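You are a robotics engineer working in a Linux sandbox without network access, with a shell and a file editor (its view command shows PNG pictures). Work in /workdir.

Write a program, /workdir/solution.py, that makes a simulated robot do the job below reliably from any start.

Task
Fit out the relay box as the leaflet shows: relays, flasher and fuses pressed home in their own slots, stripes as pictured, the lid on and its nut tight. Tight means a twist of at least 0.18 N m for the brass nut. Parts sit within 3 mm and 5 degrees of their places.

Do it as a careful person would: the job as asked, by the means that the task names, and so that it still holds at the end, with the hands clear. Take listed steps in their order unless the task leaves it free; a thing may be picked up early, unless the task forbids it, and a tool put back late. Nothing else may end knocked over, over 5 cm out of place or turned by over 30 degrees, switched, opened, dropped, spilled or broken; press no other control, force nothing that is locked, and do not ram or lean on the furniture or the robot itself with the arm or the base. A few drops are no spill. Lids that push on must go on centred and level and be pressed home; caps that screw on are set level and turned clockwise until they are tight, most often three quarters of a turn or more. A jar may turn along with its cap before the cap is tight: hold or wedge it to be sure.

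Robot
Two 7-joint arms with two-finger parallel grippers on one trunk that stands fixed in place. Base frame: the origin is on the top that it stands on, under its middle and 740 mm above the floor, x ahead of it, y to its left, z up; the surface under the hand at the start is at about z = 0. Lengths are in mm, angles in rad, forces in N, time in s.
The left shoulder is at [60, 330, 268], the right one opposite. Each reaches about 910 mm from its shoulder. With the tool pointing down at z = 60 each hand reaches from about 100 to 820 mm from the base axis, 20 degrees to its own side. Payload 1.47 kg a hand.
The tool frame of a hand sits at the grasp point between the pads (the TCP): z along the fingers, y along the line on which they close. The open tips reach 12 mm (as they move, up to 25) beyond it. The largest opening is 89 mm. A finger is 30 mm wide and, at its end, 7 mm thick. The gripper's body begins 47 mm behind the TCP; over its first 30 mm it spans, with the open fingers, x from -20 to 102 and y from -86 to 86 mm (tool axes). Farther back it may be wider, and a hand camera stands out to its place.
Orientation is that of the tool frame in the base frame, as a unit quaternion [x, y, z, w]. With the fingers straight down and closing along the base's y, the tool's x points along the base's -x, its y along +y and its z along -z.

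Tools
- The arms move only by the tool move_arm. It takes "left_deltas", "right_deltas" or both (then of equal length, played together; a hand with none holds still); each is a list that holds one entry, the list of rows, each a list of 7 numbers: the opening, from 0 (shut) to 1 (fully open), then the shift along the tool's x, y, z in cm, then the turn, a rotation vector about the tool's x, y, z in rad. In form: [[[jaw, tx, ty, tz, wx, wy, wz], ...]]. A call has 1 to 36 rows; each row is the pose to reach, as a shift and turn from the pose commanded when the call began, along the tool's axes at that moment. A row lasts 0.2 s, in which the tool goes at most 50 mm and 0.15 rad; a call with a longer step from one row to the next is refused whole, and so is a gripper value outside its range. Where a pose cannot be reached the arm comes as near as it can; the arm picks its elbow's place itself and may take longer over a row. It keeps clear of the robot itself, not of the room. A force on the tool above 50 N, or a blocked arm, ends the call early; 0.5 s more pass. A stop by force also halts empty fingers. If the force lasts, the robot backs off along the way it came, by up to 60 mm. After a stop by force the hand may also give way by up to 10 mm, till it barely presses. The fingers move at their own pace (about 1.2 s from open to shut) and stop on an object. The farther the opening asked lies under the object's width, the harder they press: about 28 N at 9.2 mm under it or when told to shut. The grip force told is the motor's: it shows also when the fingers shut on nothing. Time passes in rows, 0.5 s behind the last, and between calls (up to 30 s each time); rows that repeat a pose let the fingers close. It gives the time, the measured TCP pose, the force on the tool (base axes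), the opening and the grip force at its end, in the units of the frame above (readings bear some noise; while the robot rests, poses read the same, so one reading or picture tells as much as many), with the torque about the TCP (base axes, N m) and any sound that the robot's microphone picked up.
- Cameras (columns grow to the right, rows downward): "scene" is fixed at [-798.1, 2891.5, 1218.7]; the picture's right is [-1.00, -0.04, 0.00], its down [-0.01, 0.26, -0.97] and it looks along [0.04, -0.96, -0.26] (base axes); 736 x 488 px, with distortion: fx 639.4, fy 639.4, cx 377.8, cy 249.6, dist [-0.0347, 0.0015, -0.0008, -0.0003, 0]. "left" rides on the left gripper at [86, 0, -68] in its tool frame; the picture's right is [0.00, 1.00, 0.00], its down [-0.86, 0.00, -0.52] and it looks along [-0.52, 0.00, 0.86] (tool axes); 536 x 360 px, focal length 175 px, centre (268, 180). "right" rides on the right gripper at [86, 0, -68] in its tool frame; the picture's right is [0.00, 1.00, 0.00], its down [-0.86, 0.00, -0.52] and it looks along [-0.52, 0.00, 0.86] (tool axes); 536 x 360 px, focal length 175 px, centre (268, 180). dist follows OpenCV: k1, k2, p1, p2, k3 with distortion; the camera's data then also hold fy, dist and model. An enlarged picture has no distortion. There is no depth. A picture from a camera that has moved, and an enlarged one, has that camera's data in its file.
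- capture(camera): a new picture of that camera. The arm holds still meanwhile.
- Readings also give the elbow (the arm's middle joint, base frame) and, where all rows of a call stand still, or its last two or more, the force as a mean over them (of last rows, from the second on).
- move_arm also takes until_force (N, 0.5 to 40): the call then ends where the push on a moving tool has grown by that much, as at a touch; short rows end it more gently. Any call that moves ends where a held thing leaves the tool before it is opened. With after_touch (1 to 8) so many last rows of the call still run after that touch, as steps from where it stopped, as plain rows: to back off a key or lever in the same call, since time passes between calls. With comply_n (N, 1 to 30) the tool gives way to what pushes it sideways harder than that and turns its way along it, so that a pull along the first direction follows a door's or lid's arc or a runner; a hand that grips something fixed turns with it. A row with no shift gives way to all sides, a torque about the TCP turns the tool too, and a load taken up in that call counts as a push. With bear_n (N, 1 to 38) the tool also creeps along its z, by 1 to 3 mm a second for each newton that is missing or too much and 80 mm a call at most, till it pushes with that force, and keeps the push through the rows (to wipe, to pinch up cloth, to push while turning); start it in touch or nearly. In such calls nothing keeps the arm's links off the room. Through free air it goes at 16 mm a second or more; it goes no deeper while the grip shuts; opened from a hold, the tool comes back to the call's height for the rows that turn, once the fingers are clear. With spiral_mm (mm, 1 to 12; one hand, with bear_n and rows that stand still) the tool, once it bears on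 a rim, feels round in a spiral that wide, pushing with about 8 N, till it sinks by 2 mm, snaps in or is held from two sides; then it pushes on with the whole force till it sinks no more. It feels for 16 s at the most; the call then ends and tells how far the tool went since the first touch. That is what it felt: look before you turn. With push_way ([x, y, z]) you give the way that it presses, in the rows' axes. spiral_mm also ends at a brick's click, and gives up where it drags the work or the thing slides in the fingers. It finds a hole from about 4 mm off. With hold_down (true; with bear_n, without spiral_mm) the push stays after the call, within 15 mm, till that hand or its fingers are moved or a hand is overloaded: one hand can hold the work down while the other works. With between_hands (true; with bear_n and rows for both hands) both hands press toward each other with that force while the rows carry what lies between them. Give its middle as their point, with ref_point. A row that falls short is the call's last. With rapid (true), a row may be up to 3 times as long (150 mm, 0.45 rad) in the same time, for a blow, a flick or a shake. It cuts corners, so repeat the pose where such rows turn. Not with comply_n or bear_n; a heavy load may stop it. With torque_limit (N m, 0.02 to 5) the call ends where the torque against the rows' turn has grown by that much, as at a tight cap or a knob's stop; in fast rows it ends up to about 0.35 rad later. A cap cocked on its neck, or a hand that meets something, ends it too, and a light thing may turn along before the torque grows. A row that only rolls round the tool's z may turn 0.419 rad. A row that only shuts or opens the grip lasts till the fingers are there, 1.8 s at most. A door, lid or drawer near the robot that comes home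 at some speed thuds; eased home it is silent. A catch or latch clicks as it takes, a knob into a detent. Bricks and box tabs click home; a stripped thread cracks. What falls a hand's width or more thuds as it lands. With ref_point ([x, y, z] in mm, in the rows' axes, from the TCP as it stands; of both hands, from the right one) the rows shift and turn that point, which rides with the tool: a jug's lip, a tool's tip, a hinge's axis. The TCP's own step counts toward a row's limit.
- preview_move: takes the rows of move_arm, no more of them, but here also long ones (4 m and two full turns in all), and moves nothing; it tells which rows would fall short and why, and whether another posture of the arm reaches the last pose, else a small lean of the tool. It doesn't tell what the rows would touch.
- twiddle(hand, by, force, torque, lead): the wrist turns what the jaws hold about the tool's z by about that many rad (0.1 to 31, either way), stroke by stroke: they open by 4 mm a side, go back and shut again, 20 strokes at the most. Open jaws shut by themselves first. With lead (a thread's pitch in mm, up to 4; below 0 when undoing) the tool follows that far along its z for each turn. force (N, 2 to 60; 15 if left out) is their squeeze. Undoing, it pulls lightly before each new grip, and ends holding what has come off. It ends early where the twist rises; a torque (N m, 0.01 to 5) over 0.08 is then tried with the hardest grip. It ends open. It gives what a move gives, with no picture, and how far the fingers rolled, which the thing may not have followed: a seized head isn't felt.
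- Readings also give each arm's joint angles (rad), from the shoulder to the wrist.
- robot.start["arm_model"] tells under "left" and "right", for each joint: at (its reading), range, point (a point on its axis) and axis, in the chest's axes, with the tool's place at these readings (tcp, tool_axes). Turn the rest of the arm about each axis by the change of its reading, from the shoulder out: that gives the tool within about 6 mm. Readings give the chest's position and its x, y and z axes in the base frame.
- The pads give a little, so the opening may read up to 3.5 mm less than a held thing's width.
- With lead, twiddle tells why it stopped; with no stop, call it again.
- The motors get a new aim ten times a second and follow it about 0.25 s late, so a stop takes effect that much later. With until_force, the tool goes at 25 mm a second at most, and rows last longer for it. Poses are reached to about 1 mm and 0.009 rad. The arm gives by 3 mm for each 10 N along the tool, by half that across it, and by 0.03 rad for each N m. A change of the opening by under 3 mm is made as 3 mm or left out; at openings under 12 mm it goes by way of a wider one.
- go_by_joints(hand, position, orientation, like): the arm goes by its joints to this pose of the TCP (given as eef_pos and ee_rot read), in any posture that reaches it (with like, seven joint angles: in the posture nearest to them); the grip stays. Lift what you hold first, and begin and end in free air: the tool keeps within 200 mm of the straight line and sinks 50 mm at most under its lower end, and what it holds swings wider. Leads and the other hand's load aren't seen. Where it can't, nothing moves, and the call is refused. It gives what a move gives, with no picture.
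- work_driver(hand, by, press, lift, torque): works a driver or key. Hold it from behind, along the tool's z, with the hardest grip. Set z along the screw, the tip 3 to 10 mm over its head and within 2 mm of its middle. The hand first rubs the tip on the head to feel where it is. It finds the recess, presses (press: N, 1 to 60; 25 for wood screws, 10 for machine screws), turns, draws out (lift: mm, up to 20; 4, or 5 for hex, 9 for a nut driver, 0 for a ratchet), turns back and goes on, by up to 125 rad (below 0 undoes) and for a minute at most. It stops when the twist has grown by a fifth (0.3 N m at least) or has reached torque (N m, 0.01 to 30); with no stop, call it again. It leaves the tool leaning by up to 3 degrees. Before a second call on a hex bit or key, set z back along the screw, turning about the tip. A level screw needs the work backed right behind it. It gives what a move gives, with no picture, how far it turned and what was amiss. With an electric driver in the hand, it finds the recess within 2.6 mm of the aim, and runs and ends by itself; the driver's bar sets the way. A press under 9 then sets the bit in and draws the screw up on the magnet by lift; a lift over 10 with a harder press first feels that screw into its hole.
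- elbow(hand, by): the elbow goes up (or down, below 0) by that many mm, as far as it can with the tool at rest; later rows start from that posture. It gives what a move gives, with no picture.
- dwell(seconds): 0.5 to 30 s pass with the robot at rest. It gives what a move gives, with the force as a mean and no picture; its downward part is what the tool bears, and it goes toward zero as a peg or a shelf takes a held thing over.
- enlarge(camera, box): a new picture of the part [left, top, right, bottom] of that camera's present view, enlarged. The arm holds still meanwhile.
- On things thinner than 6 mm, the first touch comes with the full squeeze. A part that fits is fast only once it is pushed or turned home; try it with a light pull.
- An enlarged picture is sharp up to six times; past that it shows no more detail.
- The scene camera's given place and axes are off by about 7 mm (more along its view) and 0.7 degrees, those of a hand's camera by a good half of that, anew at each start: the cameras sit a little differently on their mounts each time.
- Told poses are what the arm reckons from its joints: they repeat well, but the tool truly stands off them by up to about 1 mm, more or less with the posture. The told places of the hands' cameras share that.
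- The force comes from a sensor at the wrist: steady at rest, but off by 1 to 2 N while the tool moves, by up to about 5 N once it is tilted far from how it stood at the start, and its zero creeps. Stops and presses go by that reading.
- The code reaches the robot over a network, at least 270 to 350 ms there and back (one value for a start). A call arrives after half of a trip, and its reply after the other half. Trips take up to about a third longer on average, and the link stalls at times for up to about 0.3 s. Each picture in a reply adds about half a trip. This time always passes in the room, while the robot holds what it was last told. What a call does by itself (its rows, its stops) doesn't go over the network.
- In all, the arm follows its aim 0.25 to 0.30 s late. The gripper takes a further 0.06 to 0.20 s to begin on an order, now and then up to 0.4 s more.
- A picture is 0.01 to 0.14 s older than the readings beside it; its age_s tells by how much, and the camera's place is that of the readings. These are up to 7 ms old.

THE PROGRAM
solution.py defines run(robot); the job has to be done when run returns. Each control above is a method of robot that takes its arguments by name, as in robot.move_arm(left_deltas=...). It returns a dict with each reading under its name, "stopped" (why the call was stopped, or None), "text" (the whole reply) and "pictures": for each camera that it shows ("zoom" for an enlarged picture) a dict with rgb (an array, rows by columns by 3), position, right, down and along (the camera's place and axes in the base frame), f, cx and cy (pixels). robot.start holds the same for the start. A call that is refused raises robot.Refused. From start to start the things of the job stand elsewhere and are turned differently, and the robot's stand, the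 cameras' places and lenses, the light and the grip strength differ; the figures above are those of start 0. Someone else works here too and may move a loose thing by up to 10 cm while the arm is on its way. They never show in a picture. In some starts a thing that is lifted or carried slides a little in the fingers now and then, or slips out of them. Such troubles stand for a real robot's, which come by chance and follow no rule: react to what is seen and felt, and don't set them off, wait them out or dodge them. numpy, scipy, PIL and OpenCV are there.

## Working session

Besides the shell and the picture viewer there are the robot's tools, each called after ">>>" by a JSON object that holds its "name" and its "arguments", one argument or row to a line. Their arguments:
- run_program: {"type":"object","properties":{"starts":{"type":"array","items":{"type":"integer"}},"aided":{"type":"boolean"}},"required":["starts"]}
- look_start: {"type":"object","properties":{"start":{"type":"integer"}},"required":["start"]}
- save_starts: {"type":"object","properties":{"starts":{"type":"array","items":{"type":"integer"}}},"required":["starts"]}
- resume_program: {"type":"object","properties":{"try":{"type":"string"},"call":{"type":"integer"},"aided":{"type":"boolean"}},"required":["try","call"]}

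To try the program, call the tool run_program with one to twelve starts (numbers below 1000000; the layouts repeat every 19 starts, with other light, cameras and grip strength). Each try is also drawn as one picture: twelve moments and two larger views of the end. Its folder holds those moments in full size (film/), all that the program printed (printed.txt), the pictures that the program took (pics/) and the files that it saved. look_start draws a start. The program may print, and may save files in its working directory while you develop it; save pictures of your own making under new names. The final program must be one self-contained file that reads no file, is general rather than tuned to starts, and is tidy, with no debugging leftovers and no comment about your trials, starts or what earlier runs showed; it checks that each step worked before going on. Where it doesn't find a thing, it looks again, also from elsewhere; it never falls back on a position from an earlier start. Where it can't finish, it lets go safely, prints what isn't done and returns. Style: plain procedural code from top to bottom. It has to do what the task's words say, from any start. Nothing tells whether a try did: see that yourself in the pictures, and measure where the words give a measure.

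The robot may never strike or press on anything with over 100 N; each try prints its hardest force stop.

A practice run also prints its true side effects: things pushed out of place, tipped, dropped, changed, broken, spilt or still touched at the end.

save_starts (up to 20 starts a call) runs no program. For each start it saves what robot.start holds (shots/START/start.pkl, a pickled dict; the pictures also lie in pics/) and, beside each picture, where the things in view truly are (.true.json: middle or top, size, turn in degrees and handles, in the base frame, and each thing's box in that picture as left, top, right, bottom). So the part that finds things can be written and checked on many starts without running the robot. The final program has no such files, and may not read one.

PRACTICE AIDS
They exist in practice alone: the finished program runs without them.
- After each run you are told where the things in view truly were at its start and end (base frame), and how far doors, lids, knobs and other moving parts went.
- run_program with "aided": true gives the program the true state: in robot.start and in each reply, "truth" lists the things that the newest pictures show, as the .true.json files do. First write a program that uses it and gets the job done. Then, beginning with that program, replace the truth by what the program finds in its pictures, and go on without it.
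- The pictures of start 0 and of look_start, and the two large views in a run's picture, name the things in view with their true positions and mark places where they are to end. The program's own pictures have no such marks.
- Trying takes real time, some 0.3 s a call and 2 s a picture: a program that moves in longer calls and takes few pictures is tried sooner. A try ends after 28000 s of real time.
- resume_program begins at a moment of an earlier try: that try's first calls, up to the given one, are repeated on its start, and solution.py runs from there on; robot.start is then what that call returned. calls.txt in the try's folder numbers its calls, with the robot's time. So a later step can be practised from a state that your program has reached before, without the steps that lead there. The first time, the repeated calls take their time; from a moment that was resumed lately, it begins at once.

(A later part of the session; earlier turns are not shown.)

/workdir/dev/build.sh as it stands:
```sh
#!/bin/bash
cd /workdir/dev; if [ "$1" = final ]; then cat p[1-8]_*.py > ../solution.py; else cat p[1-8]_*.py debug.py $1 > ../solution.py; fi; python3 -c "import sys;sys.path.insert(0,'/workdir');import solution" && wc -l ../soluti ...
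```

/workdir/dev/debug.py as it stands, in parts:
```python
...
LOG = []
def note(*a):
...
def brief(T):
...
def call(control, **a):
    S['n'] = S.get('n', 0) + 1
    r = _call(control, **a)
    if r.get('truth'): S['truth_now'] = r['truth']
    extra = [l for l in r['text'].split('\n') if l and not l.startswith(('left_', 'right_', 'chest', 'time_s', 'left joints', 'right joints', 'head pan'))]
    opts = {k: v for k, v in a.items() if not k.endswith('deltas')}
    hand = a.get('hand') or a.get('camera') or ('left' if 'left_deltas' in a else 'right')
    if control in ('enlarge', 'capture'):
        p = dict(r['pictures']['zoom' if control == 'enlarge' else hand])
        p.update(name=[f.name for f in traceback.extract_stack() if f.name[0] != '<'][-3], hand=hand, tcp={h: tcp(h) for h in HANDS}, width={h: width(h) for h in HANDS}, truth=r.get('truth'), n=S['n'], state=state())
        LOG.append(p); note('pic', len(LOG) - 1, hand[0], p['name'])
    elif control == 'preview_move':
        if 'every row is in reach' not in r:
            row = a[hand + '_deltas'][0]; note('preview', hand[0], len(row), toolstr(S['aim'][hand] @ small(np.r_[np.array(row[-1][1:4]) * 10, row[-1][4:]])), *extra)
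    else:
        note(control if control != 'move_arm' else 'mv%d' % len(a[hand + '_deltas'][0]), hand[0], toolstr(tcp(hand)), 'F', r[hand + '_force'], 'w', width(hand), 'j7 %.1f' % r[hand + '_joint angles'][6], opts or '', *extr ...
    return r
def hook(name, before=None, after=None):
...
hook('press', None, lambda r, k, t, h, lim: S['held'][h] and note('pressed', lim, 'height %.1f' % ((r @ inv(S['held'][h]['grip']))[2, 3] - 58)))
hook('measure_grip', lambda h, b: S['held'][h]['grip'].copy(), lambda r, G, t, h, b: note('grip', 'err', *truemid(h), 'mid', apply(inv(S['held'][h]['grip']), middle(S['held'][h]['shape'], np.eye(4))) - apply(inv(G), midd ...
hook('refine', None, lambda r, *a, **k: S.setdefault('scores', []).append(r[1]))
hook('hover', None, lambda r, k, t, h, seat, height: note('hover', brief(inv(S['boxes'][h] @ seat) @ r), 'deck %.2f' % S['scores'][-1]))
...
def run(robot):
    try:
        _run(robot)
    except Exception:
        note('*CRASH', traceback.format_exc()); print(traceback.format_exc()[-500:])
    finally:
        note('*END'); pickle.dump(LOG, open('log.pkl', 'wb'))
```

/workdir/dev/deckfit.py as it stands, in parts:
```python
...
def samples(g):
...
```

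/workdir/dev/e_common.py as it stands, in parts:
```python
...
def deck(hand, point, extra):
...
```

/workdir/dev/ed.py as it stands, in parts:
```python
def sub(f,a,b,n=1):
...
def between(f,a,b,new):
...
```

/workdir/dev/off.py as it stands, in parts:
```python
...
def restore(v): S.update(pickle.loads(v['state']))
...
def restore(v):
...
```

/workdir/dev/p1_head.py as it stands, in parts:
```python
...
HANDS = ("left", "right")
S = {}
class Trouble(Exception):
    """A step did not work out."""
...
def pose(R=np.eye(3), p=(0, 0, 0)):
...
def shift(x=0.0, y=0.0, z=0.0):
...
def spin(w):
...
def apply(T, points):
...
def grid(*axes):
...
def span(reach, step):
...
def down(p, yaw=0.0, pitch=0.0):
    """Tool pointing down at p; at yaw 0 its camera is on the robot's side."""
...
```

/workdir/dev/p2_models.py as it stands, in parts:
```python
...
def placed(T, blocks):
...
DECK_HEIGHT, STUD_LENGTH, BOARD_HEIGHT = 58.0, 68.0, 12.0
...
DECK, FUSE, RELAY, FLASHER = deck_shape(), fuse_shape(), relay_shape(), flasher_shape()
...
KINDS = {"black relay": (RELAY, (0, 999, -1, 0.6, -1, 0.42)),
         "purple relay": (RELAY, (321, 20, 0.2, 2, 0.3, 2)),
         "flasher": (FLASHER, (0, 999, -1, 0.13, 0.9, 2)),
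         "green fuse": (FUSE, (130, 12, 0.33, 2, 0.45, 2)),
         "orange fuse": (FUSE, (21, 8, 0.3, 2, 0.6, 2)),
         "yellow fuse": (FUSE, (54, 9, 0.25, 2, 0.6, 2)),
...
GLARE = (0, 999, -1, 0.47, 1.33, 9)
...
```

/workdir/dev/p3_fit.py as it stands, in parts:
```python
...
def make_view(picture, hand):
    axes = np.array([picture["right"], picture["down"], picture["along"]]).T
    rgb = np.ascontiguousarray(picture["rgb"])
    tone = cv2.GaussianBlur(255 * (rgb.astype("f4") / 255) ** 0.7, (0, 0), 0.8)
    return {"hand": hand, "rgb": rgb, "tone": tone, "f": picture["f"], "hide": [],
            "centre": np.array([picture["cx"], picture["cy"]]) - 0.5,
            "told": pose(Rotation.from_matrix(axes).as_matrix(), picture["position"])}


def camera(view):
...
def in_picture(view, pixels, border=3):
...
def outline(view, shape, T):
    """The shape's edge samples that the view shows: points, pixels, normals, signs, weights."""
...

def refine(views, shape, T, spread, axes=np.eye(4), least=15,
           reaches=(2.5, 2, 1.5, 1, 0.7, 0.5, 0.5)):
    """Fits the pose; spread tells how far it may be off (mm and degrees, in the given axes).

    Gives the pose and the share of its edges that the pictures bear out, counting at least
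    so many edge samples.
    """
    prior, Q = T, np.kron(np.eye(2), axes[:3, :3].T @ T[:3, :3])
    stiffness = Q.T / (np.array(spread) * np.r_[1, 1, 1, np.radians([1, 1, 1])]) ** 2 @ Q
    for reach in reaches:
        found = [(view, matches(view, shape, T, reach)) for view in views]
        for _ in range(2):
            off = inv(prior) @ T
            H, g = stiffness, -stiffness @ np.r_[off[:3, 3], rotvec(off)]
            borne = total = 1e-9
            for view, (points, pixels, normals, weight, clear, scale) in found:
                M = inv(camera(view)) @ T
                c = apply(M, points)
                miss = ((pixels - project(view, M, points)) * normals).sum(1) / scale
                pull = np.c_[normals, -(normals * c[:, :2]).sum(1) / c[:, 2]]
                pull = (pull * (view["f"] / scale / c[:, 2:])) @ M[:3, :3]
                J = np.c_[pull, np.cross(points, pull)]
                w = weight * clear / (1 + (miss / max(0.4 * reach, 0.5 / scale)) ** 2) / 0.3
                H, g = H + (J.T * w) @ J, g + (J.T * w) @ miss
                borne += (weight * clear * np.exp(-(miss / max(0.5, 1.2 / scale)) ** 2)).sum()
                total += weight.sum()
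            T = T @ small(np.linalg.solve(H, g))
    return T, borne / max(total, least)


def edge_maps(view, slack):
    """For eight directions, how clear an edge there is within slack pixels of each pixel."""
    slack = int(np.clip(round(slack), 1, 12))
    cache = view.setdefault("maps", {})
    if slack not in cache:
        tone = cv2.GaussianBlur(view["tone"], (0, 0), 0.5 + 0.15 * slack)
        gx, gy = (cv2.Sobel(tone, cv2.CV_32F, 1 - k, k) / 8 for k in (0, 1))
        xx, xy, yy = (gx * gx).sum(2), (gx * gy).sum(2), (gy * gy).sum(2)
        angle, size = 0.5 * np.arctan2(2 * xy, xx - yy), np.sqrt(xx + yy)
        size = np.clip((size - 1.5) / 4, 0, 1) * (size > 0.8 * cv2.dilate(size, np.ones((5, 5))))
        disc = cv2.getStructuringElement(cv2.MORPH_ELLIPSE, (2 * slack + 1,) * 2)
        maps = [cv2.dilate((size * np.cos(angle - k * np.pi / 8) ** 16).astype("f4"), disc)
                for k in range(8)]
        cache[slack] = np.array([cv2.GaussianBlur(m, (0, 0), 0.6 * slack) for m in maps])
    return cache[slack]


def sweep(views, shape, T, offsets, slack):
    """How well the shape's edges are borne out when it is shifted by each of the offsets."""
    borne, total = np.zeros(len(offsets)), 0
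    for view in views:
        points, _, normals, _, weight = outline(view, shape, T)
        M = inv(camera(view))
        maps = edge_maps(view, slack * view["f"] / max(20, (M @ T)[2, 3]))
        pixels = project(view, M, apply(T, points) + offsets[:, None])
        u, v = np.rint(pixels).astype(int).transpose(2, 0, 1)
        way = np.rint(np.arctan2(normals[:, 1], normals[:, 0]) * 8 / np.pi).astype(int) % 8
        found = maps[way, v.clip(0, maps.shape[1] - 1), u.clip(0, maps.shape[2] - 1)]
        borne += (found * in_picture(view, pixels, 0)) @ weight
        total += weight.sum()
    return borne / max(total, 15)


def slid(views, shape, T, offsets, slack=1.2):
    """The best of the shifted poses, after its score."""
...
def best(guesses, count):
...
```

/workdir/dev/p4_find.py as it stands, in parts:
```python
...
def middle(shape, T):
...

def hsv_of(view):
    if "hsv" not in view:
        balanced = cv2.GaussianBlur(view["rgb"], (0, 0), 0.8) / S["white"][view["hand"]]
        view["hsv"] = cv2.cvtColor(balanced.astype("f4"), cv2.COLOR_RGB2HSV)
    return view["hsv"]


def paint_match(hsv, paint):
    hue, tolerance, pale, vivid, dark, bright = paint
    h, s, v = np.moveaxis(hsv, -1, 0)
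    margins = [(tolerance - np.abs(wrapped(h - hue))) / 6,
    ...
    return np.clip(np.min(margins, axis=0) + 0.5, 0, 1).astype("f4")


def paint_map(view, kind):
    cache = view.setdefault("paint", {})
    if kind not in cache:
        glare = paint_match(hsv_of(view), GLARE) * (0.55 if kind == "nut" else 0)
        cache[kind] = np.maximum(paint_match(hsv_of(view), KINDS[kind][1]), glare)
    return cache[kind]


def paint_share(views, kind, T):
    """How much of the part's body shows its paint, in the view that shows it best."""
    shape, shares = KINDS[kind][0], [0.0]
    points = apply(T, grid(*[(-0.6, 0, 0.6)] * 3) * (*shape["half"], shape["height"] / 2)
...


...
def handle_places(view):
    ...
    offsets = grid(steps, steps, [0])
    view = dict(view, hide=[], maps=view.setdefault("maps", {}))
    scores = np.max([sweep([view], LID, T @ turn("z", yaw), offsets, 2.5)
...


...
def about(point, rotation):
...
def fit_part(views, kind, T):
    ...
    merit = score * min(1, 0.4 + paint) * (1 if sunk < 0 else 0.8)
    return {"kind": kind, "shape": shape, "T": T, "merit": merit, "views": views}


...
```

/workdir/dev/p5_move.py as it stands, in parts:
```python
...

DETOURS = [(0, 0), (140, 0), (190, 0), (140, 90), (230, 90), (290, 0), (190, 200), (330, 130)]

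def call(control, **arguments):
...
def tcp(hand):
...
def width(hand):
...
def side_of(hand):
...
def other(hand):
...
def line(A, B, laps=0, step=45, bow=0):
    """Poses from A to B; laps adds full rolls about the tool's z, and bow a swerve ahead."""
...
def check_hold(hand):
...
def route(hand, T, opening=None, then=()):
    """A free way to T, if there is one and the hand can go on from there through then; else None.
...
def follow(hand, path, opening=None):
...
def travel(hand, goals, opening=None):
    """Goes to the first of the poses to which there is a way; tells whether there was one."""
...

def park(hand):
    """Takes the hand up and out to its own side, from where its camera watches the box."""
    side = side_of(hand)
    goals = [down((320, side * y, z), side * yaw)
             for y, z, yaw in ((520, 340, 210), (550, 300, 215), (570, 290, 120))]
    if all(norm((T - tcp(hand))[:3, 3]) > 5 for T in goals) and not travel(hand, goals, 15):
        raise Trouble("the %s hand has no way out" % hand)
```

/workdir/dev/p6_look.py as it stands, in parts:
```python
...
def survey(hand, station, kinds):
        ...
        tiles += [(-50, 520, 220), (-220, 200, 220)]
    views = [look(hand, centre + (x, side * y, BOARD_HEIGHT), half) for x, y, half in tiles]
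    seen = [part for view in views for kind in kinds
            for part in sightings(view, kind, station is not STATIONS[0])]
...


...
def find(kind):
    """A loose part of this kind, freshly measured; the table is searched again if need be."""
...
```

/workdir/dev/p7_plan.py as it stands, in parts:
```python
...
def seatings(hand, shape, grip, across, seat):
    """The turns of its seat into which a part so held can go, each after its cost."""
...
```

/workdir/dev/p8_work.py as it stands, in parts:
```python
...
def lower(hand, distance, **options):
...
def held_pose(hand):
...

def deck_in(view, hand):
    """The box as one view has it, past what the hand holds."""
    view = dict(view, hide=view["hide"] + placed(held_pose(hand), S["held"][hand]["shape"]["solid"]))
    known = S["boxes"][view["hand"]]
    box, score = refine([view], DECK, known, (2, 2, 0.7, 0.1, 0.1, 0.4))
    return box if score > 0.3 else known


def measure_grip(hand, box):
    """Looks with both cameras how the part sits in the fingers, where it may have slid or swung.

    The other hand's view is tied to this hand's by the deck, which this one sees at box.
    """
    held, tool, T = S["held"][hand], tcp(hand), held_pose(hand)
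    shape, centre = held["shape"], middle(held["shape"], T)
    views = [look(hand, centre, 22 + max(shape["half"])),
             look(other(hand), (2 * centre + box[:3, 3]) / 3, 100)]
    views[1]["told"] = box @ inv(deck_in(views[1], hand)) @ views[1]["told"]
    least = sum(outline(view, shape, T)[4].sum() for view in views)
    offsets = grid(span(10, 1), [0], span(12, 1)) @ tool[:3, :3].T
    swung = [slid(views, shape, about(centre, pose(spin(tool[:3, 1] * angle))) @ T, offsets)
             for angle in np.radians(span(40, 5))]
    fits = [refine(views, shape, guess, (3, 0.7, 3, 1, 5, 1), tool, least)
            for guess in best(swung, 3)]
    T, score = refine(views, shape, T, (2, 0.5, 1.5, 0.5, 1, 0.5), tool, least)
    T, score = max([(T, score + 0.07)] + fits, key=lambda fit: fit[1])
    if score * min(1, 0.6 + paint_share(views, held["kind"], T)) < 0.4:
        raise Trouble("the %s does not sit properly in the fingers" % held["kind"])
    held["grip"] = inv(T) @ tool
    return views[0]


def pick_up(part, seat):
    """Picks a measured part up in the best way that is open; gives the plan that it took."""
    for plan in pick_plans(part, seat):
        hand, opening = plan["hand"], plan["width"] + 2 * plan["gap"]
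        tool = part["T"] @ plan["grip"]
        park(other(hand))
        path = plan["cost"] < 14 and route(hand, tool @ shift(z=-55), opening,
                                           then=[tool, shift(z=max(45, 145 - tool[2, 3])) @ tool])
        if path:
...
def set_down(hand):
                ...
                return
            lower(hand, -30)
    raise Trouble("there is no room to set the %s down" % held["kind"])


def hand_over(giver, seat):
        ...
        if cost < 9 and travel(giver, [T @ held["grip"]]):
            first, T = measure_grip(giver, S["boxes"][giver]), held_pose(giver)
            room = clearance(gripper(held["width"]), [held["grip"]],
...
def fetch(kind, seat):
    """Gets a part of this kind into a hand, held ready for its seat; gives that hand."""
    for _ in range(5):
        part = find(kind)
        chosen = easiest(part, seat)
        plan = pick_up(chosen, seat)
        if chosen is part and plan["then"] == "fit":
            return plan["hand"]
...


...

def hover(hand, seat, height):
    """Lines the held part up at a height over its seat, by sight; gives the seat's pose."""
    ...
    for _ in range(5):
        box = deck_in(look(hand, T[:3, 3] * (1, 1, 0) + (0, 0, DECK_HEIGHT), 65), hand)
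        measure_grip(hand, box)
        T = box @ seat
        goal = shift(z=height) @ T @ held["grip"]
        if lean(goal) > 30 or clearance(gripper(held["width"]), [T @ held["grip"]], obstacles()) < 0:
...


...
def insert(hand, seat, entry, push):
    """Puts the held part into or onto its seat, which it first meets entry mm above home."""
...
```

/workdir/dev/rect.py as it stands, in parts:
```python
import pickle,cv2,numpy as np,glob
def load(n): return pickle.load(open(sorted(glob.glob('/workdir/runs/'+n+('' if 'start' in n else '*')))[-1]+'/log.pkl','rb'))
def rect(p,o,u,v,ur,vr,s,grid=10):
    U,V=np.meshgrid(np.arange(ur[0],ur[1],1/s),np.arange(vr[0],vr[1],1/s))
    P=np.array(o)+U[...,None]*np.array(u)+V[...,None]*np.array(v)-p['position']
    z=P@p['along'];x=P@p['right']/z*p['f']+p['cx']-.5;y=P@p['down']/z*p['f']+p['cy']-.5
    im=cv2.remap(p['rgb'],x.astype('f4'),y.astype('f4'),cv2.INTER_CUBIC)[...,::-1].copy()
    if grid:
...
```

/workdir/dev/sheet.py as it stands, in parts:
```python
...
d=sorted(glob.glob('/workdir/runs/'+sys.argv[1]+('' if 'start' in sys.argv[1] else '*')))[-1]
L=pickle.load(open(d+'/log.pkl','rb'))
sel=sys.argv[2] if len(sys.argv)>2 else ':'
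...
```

View /workdir/v/a.png

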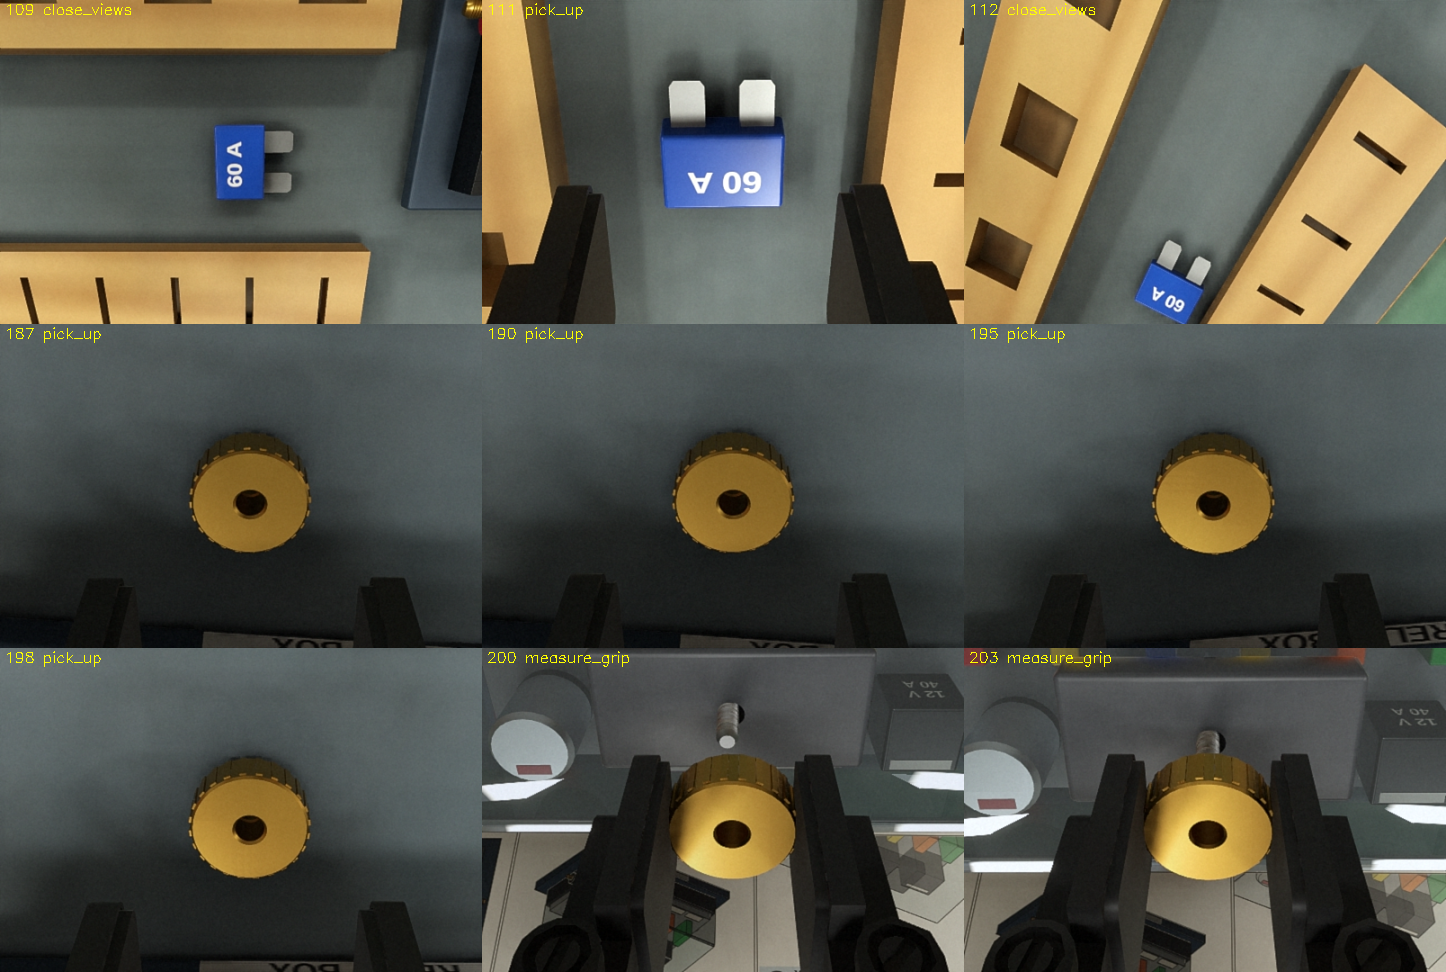

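```bash
cd /workdir && python3 - <<'EOF'
exec(open('dev/ed.py').read())
between('p3_fit.py','def refine(','    for reach in reaches','''def refine(views, shape, T, spread, axes=None, least=15, reaches=(2.5, 2, 1.5, 1, 0.7, 0.5, 0.5)):
    """Fits the pose; spread tells how far it may be off (mm and degrees), in the frame axes.

    Gives the pose and the share of its edges that the pictures bear out, counting at least
    so many edge samples.
    """
    prior, D = T, inv(shift(*T[:3, 3]) if axes is None else axes) @ T
    Q = np.kron(np.eye(2), D[:3, :3])
    Q[:3, 3:] = np.cross(D[:3, 3], D[:3, :3].T).T
    stiffness = Q.T / (np.array(spread) * np.r_[1, 1, 1, np.radians([1, 1, 1])]) ** 2 @ Q
''')
sub('p3_fit.py','''        cache[slack] = np.array([cv2.GaussianBlur(m, (0, 0), 0.6 * slack) for m in maps])
''','''        cache[slack] = np.uint8([255 * cv2.GaussianBlur(m, (0, 0), 0.6 * slack) for m in maps])
''')
sub('p3_fit.py','borne += (found * in_picture(view, pixels, 0)) @ weight','borne += (found * in_picture(view, pixels, 0)) @ weight / 255')
sub('p3_fit.py','''"f": picture["f"], "hide": [],
''','''"f": picture["f"], "hide": [], "cache": {},
''')
sub('p3_fit.py','''    cache = view.setdefault("maps", {})
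''','''    cache = view["cache"]
''')
sub('p4_find.py','''view = dict(view, hide=[], maps=view.setdefault("maps", {}))''','view = dict(view, hide=[])',2)
between('p4_find.py','def hsv_of(','def paint_match','''def hsv_of(view):
    balanced = cv2.GaussianBlur(view["rgb"], (0, 0), 0.8) / S["white"][view["hand"]]
    return cv2.cvtColor(balanced.astype("f4"), cv2.COLOR_RGB2HSV)


''')
between('p4_find.py','def paint_map(','def paint_share','''def paint_map(view, kind):
    cache = view["cache"]
    if kind not in cache:
        hsv = hsv_of(view)
        cache[kind] = paint_match(hsv, KINDS[kind][1])
        if kind == "nut":
            cache[kind] = np.maximum(cache[kind], 0.55 * paint_match(hsv, GLARE))
    return cache[kind]


''')
sub('p4_find.py','''    return {"kind": kind, "shape": shape, "T": T, "merit": merit, "views": views}''','''    return {"kind": kind, "shape": shape, "T": T, "merit": merit,
            "views": [dict(view, cache={}) for view in views]}''')
sub('p6_look.py','''    views = [look(hand, centre + (x, side * y, BOARD_HEIGHT), half) for x, y, half in tiles]
''','''    views = (look(hand, centre + (x, side * y, BOARD_HEIGHT), half) for x, y, half in tiles)
''')
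between('p8_work.py','def deck_in(','def pick_up(','''def deck_in(view, hand):
    """The box as one view has it past what the hand holds, or None if it doesn't show well."""
    view = dict(view, hide=view["hide"] + placed(held_pose(hand), S["held"][hand]["shape"]["solid"]))
    box, eye = S["boxes"][view["hand"]], camera(view)
    ray = (box - eye)[:3, 3]
    steps = span(2 + norm(ray) / 45, 1)
    offset = (slid([view], DECK, box, grid(steps, steps, [0]), 1)[1] - box)[:3, 3]
    box = about(eye[:3, 3], pose(spin(np.cross(ray, offset) / (ray @ ray)))) @ box
    box, score = refine([view], DECK, box, (1.5, 1.5, 1.5, 0.25, 0.25, 0.25), eye, 50)
    return box if score > 0.5 else None


def measure_grip(hand):
    """Looks with both cameras how the part sits in the fingers, where it may have slid or swung.

    The two views are tied together by the deck.  Gives the box, as this hand sees it, and the
    hand's view of the part.
    """
    held, tool, T = S["held"][hand], tcp(hand), held_pose(hand)
    shape, centre = held["shape"], middle(held["shape"], T)
    spot = apply(S["box"], np.clip(apply(inv(S["box"]), centre), (-25, -70, 0), (25, 70, 0)))
    box = deck_in(look(hand, spot, 70), hand)
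    box = S["boxes"][hand] if box is None else box
    views = [look(hand, centre, 22 + max(shape["half"]))]
    aside = look(other(hand), (centre + S["box"][:3, 3]) / 2, 110)
    seen = deck_in(aside, hand)
    if seen is not None:
        views.append(dict(aside, told=box @ inv(seen) @ aside["told"]))
    least = sum(outline(view, shape, T)[4].sum() for view in views)
    axes = pose(tool[:3, :3], centre)
    offsets = grid(span(10, 1), [0], span(12, 1)) @ tool[:3, :3].T
    swung = [slid(views, shape, about(centre, pose(spin(tool[:3, 1] * angle))) @ T, offsets)
             for angle in np.radians(span(40, 5))]
    fits = [refine(views, shape, guess, (3, 0.7, 3, 1, 5, 1), axes, least)
            for guess in best(swung, 3)]
    T, score = refine(views, shape, T, (2, 0.5, 1.5, 0.5, 1, 0.5), axes, least)
    T, score = max([(T, score + 0.07)] + fits, key=lambda fit: fit[1])
    if score * min(1, 0.6 + paint_share(views, held["kind"], T)) < 0.4:
        raise Trouble("the %s does not sit properly in the fingers" % held["kind"])
    held["grip"] = inv(T) @ tool
    return box, views[0]


''')
sub('p8_work.py','first, T = measure_grip(giver, S["boxes"][giver]), held_pose(giver)','first, T = measure_grip(giver)[1], held_pose(giver)')
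sub('p8_work.py','''        box = deck_in(look(hand, T[:3, 3] * (1, 1, 0) + (0, 0, DECK_HEIGHT), 65), hand)
        measure_grip(hand, box)
        T = box @ seat
''','''        T = measure_grip(hand)[0] @ seat
''')
between('p8_work.py','def hover(','    for _ in range(5):\n        T = measure','''def approach(hand, seat, height):
    """Takes the held part to a height over its seat; gives the turn of the seat that it chose."""
    held = S["held"][hand]
    park(other(hand))
    for _ in range(2):
        for _, turned in seatings(hand, held["shape"], held["grip"], held["width"], seat)[:4]:
            tool = S["boxes"][hand] @ turned @ held["grip"]
            path = route(hand, shift(z=height) @ tool, then=[tool])
            if path:
                follow(hand, path)
                return turned
        park(hand)
    raise Trouble("the %s hand cannot reach the seat" % hand)


def hover(hand, seat, height):
    """Lines the held part up at a height over its seat, by sight; gives the seat's pose."""
    held = S["held"][hand]
    seat = approach(hand, seat, height + held["shape"]["pins"] + 14)
''')
sub('p8_work.py','''            lower(hand, -30)
    raise Trouble("there is no room''','''            lower(hand, -30)
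    park(hand)
    raise Trouble("there is no room''')
sub('p8_work.py','''    for _ in range(5):
        part = find(kind)
''','''    for _ in range(5):
        for hand in HANDS:
            park(hand)
        part = find(kind)
''')
between('p5_move.py','def park(',None,'''def park(hand):
    """Takes the hand up and out to its own side, from where its camera watches the box.

    The arm's posture drifts as it works, so here it is set back to one with the elbow up.
    """
    side = side_of(hand)
    T = down((320, 520 * side, 340), 210 * side)
    if norm((T - tcp(hand))[:3, 3]) > 5 and not travel(hand, [T], 15):
        follow(hand, line(S["aim"][hand], shift(z=max(0, 260 - tcp(hand)[2, 3])) @ S["aim"][hand]))
    if norm(np.subtract(S["reading"][hand + "_joint angles"], POSTURE)) > 0.5:
        call("go_by_joints", hand=hand, position=T[:3, 3].tolist(), like=POSTURE,
             orientation=Rotation.from_matrix(T[:3, :3]).as_quat().tolist())
        S["aim"][hand] = tcp(hand)
        check_hold(hand)
    if norm((T - tcp(hand))[:3, 3]) > 15:
        raise Trouble("the %s hand has no way out" % hand)
''')
sub('p5_move.py','''DETOURS = [''','''POSTURE = [-0.35, -0.55, -0.15, 2.2, -0.1, 1.5, 0.0]
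DETOURS = [''')
sub('debug.py','''        LOG.append(p); note('pic', len(LOG) - 1, hand[0], p['name'])''','''        with open('log.pkl', 'ab') as f: pickle.dump(p, f)
        LOG.append(0); note('pic', len(LOG) - 1, hand[0], p['name'])''')
sub('debug.py',"note('*END'); pickle.dump(LOG, open('log.pkl', 'wb'))","import resource; note('*END', resource.getrusage(0).ru_maxrss // 1000, 'MB', 'cpu %.0f' % time.process_time())")
sub('debug.py',"lambda h, b: S['held'][h]['grip'].copy(), lambda r, G, t, h, b:","lambda h: S['held'][h]['grip'].copy(), lambda r, G, t, h:")
sub('debug.py',"hook('refine',","hook('deck_in', None, lambda r, k, t, v, h: note('deck', v['hand'][0], None if r is None else brief(inv(S['boxes'][v['hand']]) @ r), '%.2f' % S['scores'][-1]))\nhook('refine',")
sub('debug.py',"'w', width(hand), 'j7 %.1f' % r[hand + '_joint angles'][6],","'w', width(hand), 'g', r[hand + '_gripper_force'], 'q', *np.round(r[hand + '_joint angles'], 1),")
sub('rect.py',"def load(n): return pickle.load(open(sorted(glob.glob('/workdir/runs/'+n+('' if 'start' in n else '*')))[-1]+'/log.pkl','rb'))","""def load(n):
    f=open(sorted(glob.glob('/workdir/runs/'+n+('' if 'start' in n else '*')))[-1]+'/log.pkl','rb'); L=[]
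    while True:
        try: p=pickle.load(f)
        except Exception: return L
        L+=p if isinstance(p,list) else [p]""")
sub('sheet.py',"L=pickle.load(open(d+'/log.pkl','rb'))","sys.path.insert(0,'/workdir/dev');from rect import load;L=load(sys.argv[1])")
EOF
cat > dev/t8.py <<'EOF'
exec(open('/workdir/dev/off.py').read())
# replays measure_grip on logged pictures (old logs: own deck picture only at hover)
_r=refine
def refine(*a,**k):
    r=_r(*a,**k); SC.append(r[1]); return r
for run in sys.argv[2:]:
  V=views(run); n=0; E=[]
  for i,v in enumerate(V[:-1]):
    if v['name']=='measure_grip' and V[i+1]['name']=='measure_grip' and v['hand']!=V[i+1]['hand'] and V[i-1]['name']!='measure_grip':
        n+=1
        if n%int(sys.argv[1]): continue
        restore(v); h=v['hand']; SC=[]; Q=[V[i-1] if V[i-1]['name']=='hover' else v,v,V[i+1]]
        look=lambda *a: Q.pop(0)
        G=S['held'][h]['grip']; t=time.time()
        try: box,_=measure_grip(h)
        except Trouble as e: print(i,e); continue
        sh=S['held'][h]['shape']; T=held_pose(h); c=apply(T,(0,0,(sh['height']-sh['pins'])/2))
        tb=[q['centre'] for q in v['truth']+V[i+1]['truth'] if q['name']=='relay box']
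        err=[tcp(h)[:3,:3].T@(q['centre']-c) for q in v['truth']+V[i+1]['truth'] if norm(q['centre']-c)<16][:1]
        print(i,h[0],V[i-1]['name'][:4],S['held'][h]['kind'][:6],'box',(box-S['boxes'][h])[:3,3].round(1),'sc',np.round(SC[:2],2),round(max(SC[2:]),2),'err',*np.round(err,1),'mid',apply(inv(S['held'][h]['grip']),middle(sh,np.eye(4))).round(1),'%.1fs'%(time.time()-t))
        for u in V[i-1:i+2]: u['cache'].clear()
EOF
python3 dev/t8.py 2 015_start27 | sed -e 's/  */ /g'
```

```text
26 l hove black box [-1.4 -0.4 -0.2] sc [0.92 0.34] 0.88 err [ 1.5 -1. -1.1] mid [-0.7 0.5 26.6] 0.7s
35 l hove black box [-0.1 -0.4 -0.2] sc [0.96 0.3 ] 0.87 err [-0.5 -0.8 -0.8] mid [ 0.5 -0.1 26.2] 0.7s
44 l hove purple box [-0.1 -0.6 -0.1] sc [0.97 0.43] 0.9 err [ 1.1 0.8 -0.6] mid [-1.1 -0.2 26.7] 0.7s
50 l hove purple box [-0.1 -0.7 0.1] sc [0.96 0.32] 0.87 err [ 1.3 0.7 -0.8] mid [-1.2 -0.4 27.1] 0.7s
59 l hove flashe box [ 0.3 -0.7 -0.1] sc [0.96 0.23] 0.85 err [0.6 0.2 0.2] mid [-0.6 -0.4 29.7] 0.6s
65 l hove flashe box [ 0.4 -0.7 -0.1] sc [0.93 0.22] 0.9 err [ 0.9 0.2 -0.4] mid [-0.5 -0.1 29.5] 0.6s
74 r hove green box [-0.2 0.5 -0.5] sc [0.92 0.65] 0.7 err [ 1.9 -1.1 -0.8] mid [-1.2 0.5 27.5] 0.7s
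82 l pick orange box [-0.2 -2.3 0.2] sc [0.97 0.51] 0.74 err [-1.3 -0.7 -0.8] mid [20.2 0. 21.2] 0.7s
89 r hove orange box [-0.4 -0.1 -1.4] sc [0.93 0.87] 0.71 err [ 2.2 -1.1 -2.2] mid [-1.5 0.7 25.2] 0.6s
100 r hove orange box [-1.4 1.9 -1. ] sc [0.95 0.76] 0.5 err [ 0.9 -2.4 -0.9] mid [ 0.1 1.3 22.5] 0.6s
113 l pick orange box [-0.1 -2. -0. ] sc [0.96 0. ] 0.94 err [-0.5 -0.9 -1.7] mid [17.1 -0. 22. ] 0.6s
120 r hove orange box [-2.1 1.3 -0.9] sc [0.78 0.88] 0.69 err [-1.4 3.2 -0. ] mid [ 4.4 -1. 25. ] 0.6s
132 r hove yellow box [-1.7 2.1 0.1] sc [0.8 0.87] 0.71 err [-1.3 3.4 0.4] mid [ 3.1 -0.9 22.9] 0.6s
143 l pick blue f box [0. 0. 0.] sc [0. 0.79] 0.8 err [ 1.4 0.6 -1.5] mid [-19.8 -0.6 22.6] 0.6s
150 r hove blue f box [-2.1 1.8 -0.1] sc [0.86 0.88] 0.68 err [-1.6 3.3 0.8] mid [ 2.8 -1. 26.9] 0.6s
156 r hove blue f box [-2.3 1.8 -0.1] sc [0.85 0.87] 0.7 err [-0.9 2.5 0.3] mid [ 2.8 -0.8 27.1] 0.6s
164 r pick yellow box [0. 0. 0.] sc [0. 0.87] 0.58 err [ 3.7 -0.4 1.5] mid [-19.2 -0.7 21.9] 0.6s
175 l pick yellow box [0. 0. 0.] sc [0. 0.] 0.87 err [ 2. 0.7 -1.7] mid [-19.1 -0.4 22.7] 0.4s
182 r hove yellow box [-2. 1.6 -1.7] sc [0.94 0.89] 0.58 err [ 1.6 -1.8 -2.1] mid [-2.1 0.8 23.5] 0.6s
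190 l pick red fu box [0. 0. 0.] sc [0. 0.] 0.82 err [ 2.2 1. -2.2] mid [-19.2 -0.2 22.4] 0.4s
202 r hove red fu box [-1.5 2.3 1.1] sc [0.66 0.9 ] 0.77 err [-2. 2.6 0.5] mid [ 4.3 -0.9 26.9] 0.7s
208 r hove red fu box [-2. 2.2 1.1] sc [0.74 0.89] 0.74 err [-2. 3. 1.2] mid [ 3.8 -0.9 27.2] 0.6s
217 r hove lid box [0.4 3. 1.7] sc [0.75 0.82] 0.66 err [3.4 1.4 2.1] mid [-0.2 -0.7 18.8] 0.5s
226 r hove nut box [-1.8 1.9 -1.3] sc [0.64 0.88] 0.61 err [ 2.2 1.7 -3.4] mid [-4.9 -0.3 26.3] 0.6s
```

```bash
cd /workdir && wc -l dev/p*.py && cat dev/build.sh && free -m && nproc
```

```text
   81 dev/p1_head.py
  253 dev/p2_models.py
  224 dev/p3_fit.py
  214 dev/p4_find.py
  266 dev/p5_move.py
  166 dev/p6_look.py
  145 dev/p7_plan.py
  364 dev/p8_work.py
 1713 total
#!/bin/bash
cd /workdir/dev; if [ "$1" = final ]; then cat p[1-8]_*.py > ../solution.py; else cat p[1-8]_*.py debug.py $1 > ../solution.py; fi; python3 -c "import sys;sys.path.insert(0,'/workdir');import solution" && wc -l ../solution.py
               total        used        free      shared  buff/cache   available
Mem:            3984         353        3173          13         684        3630
Swap:              0           0           0
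2
```

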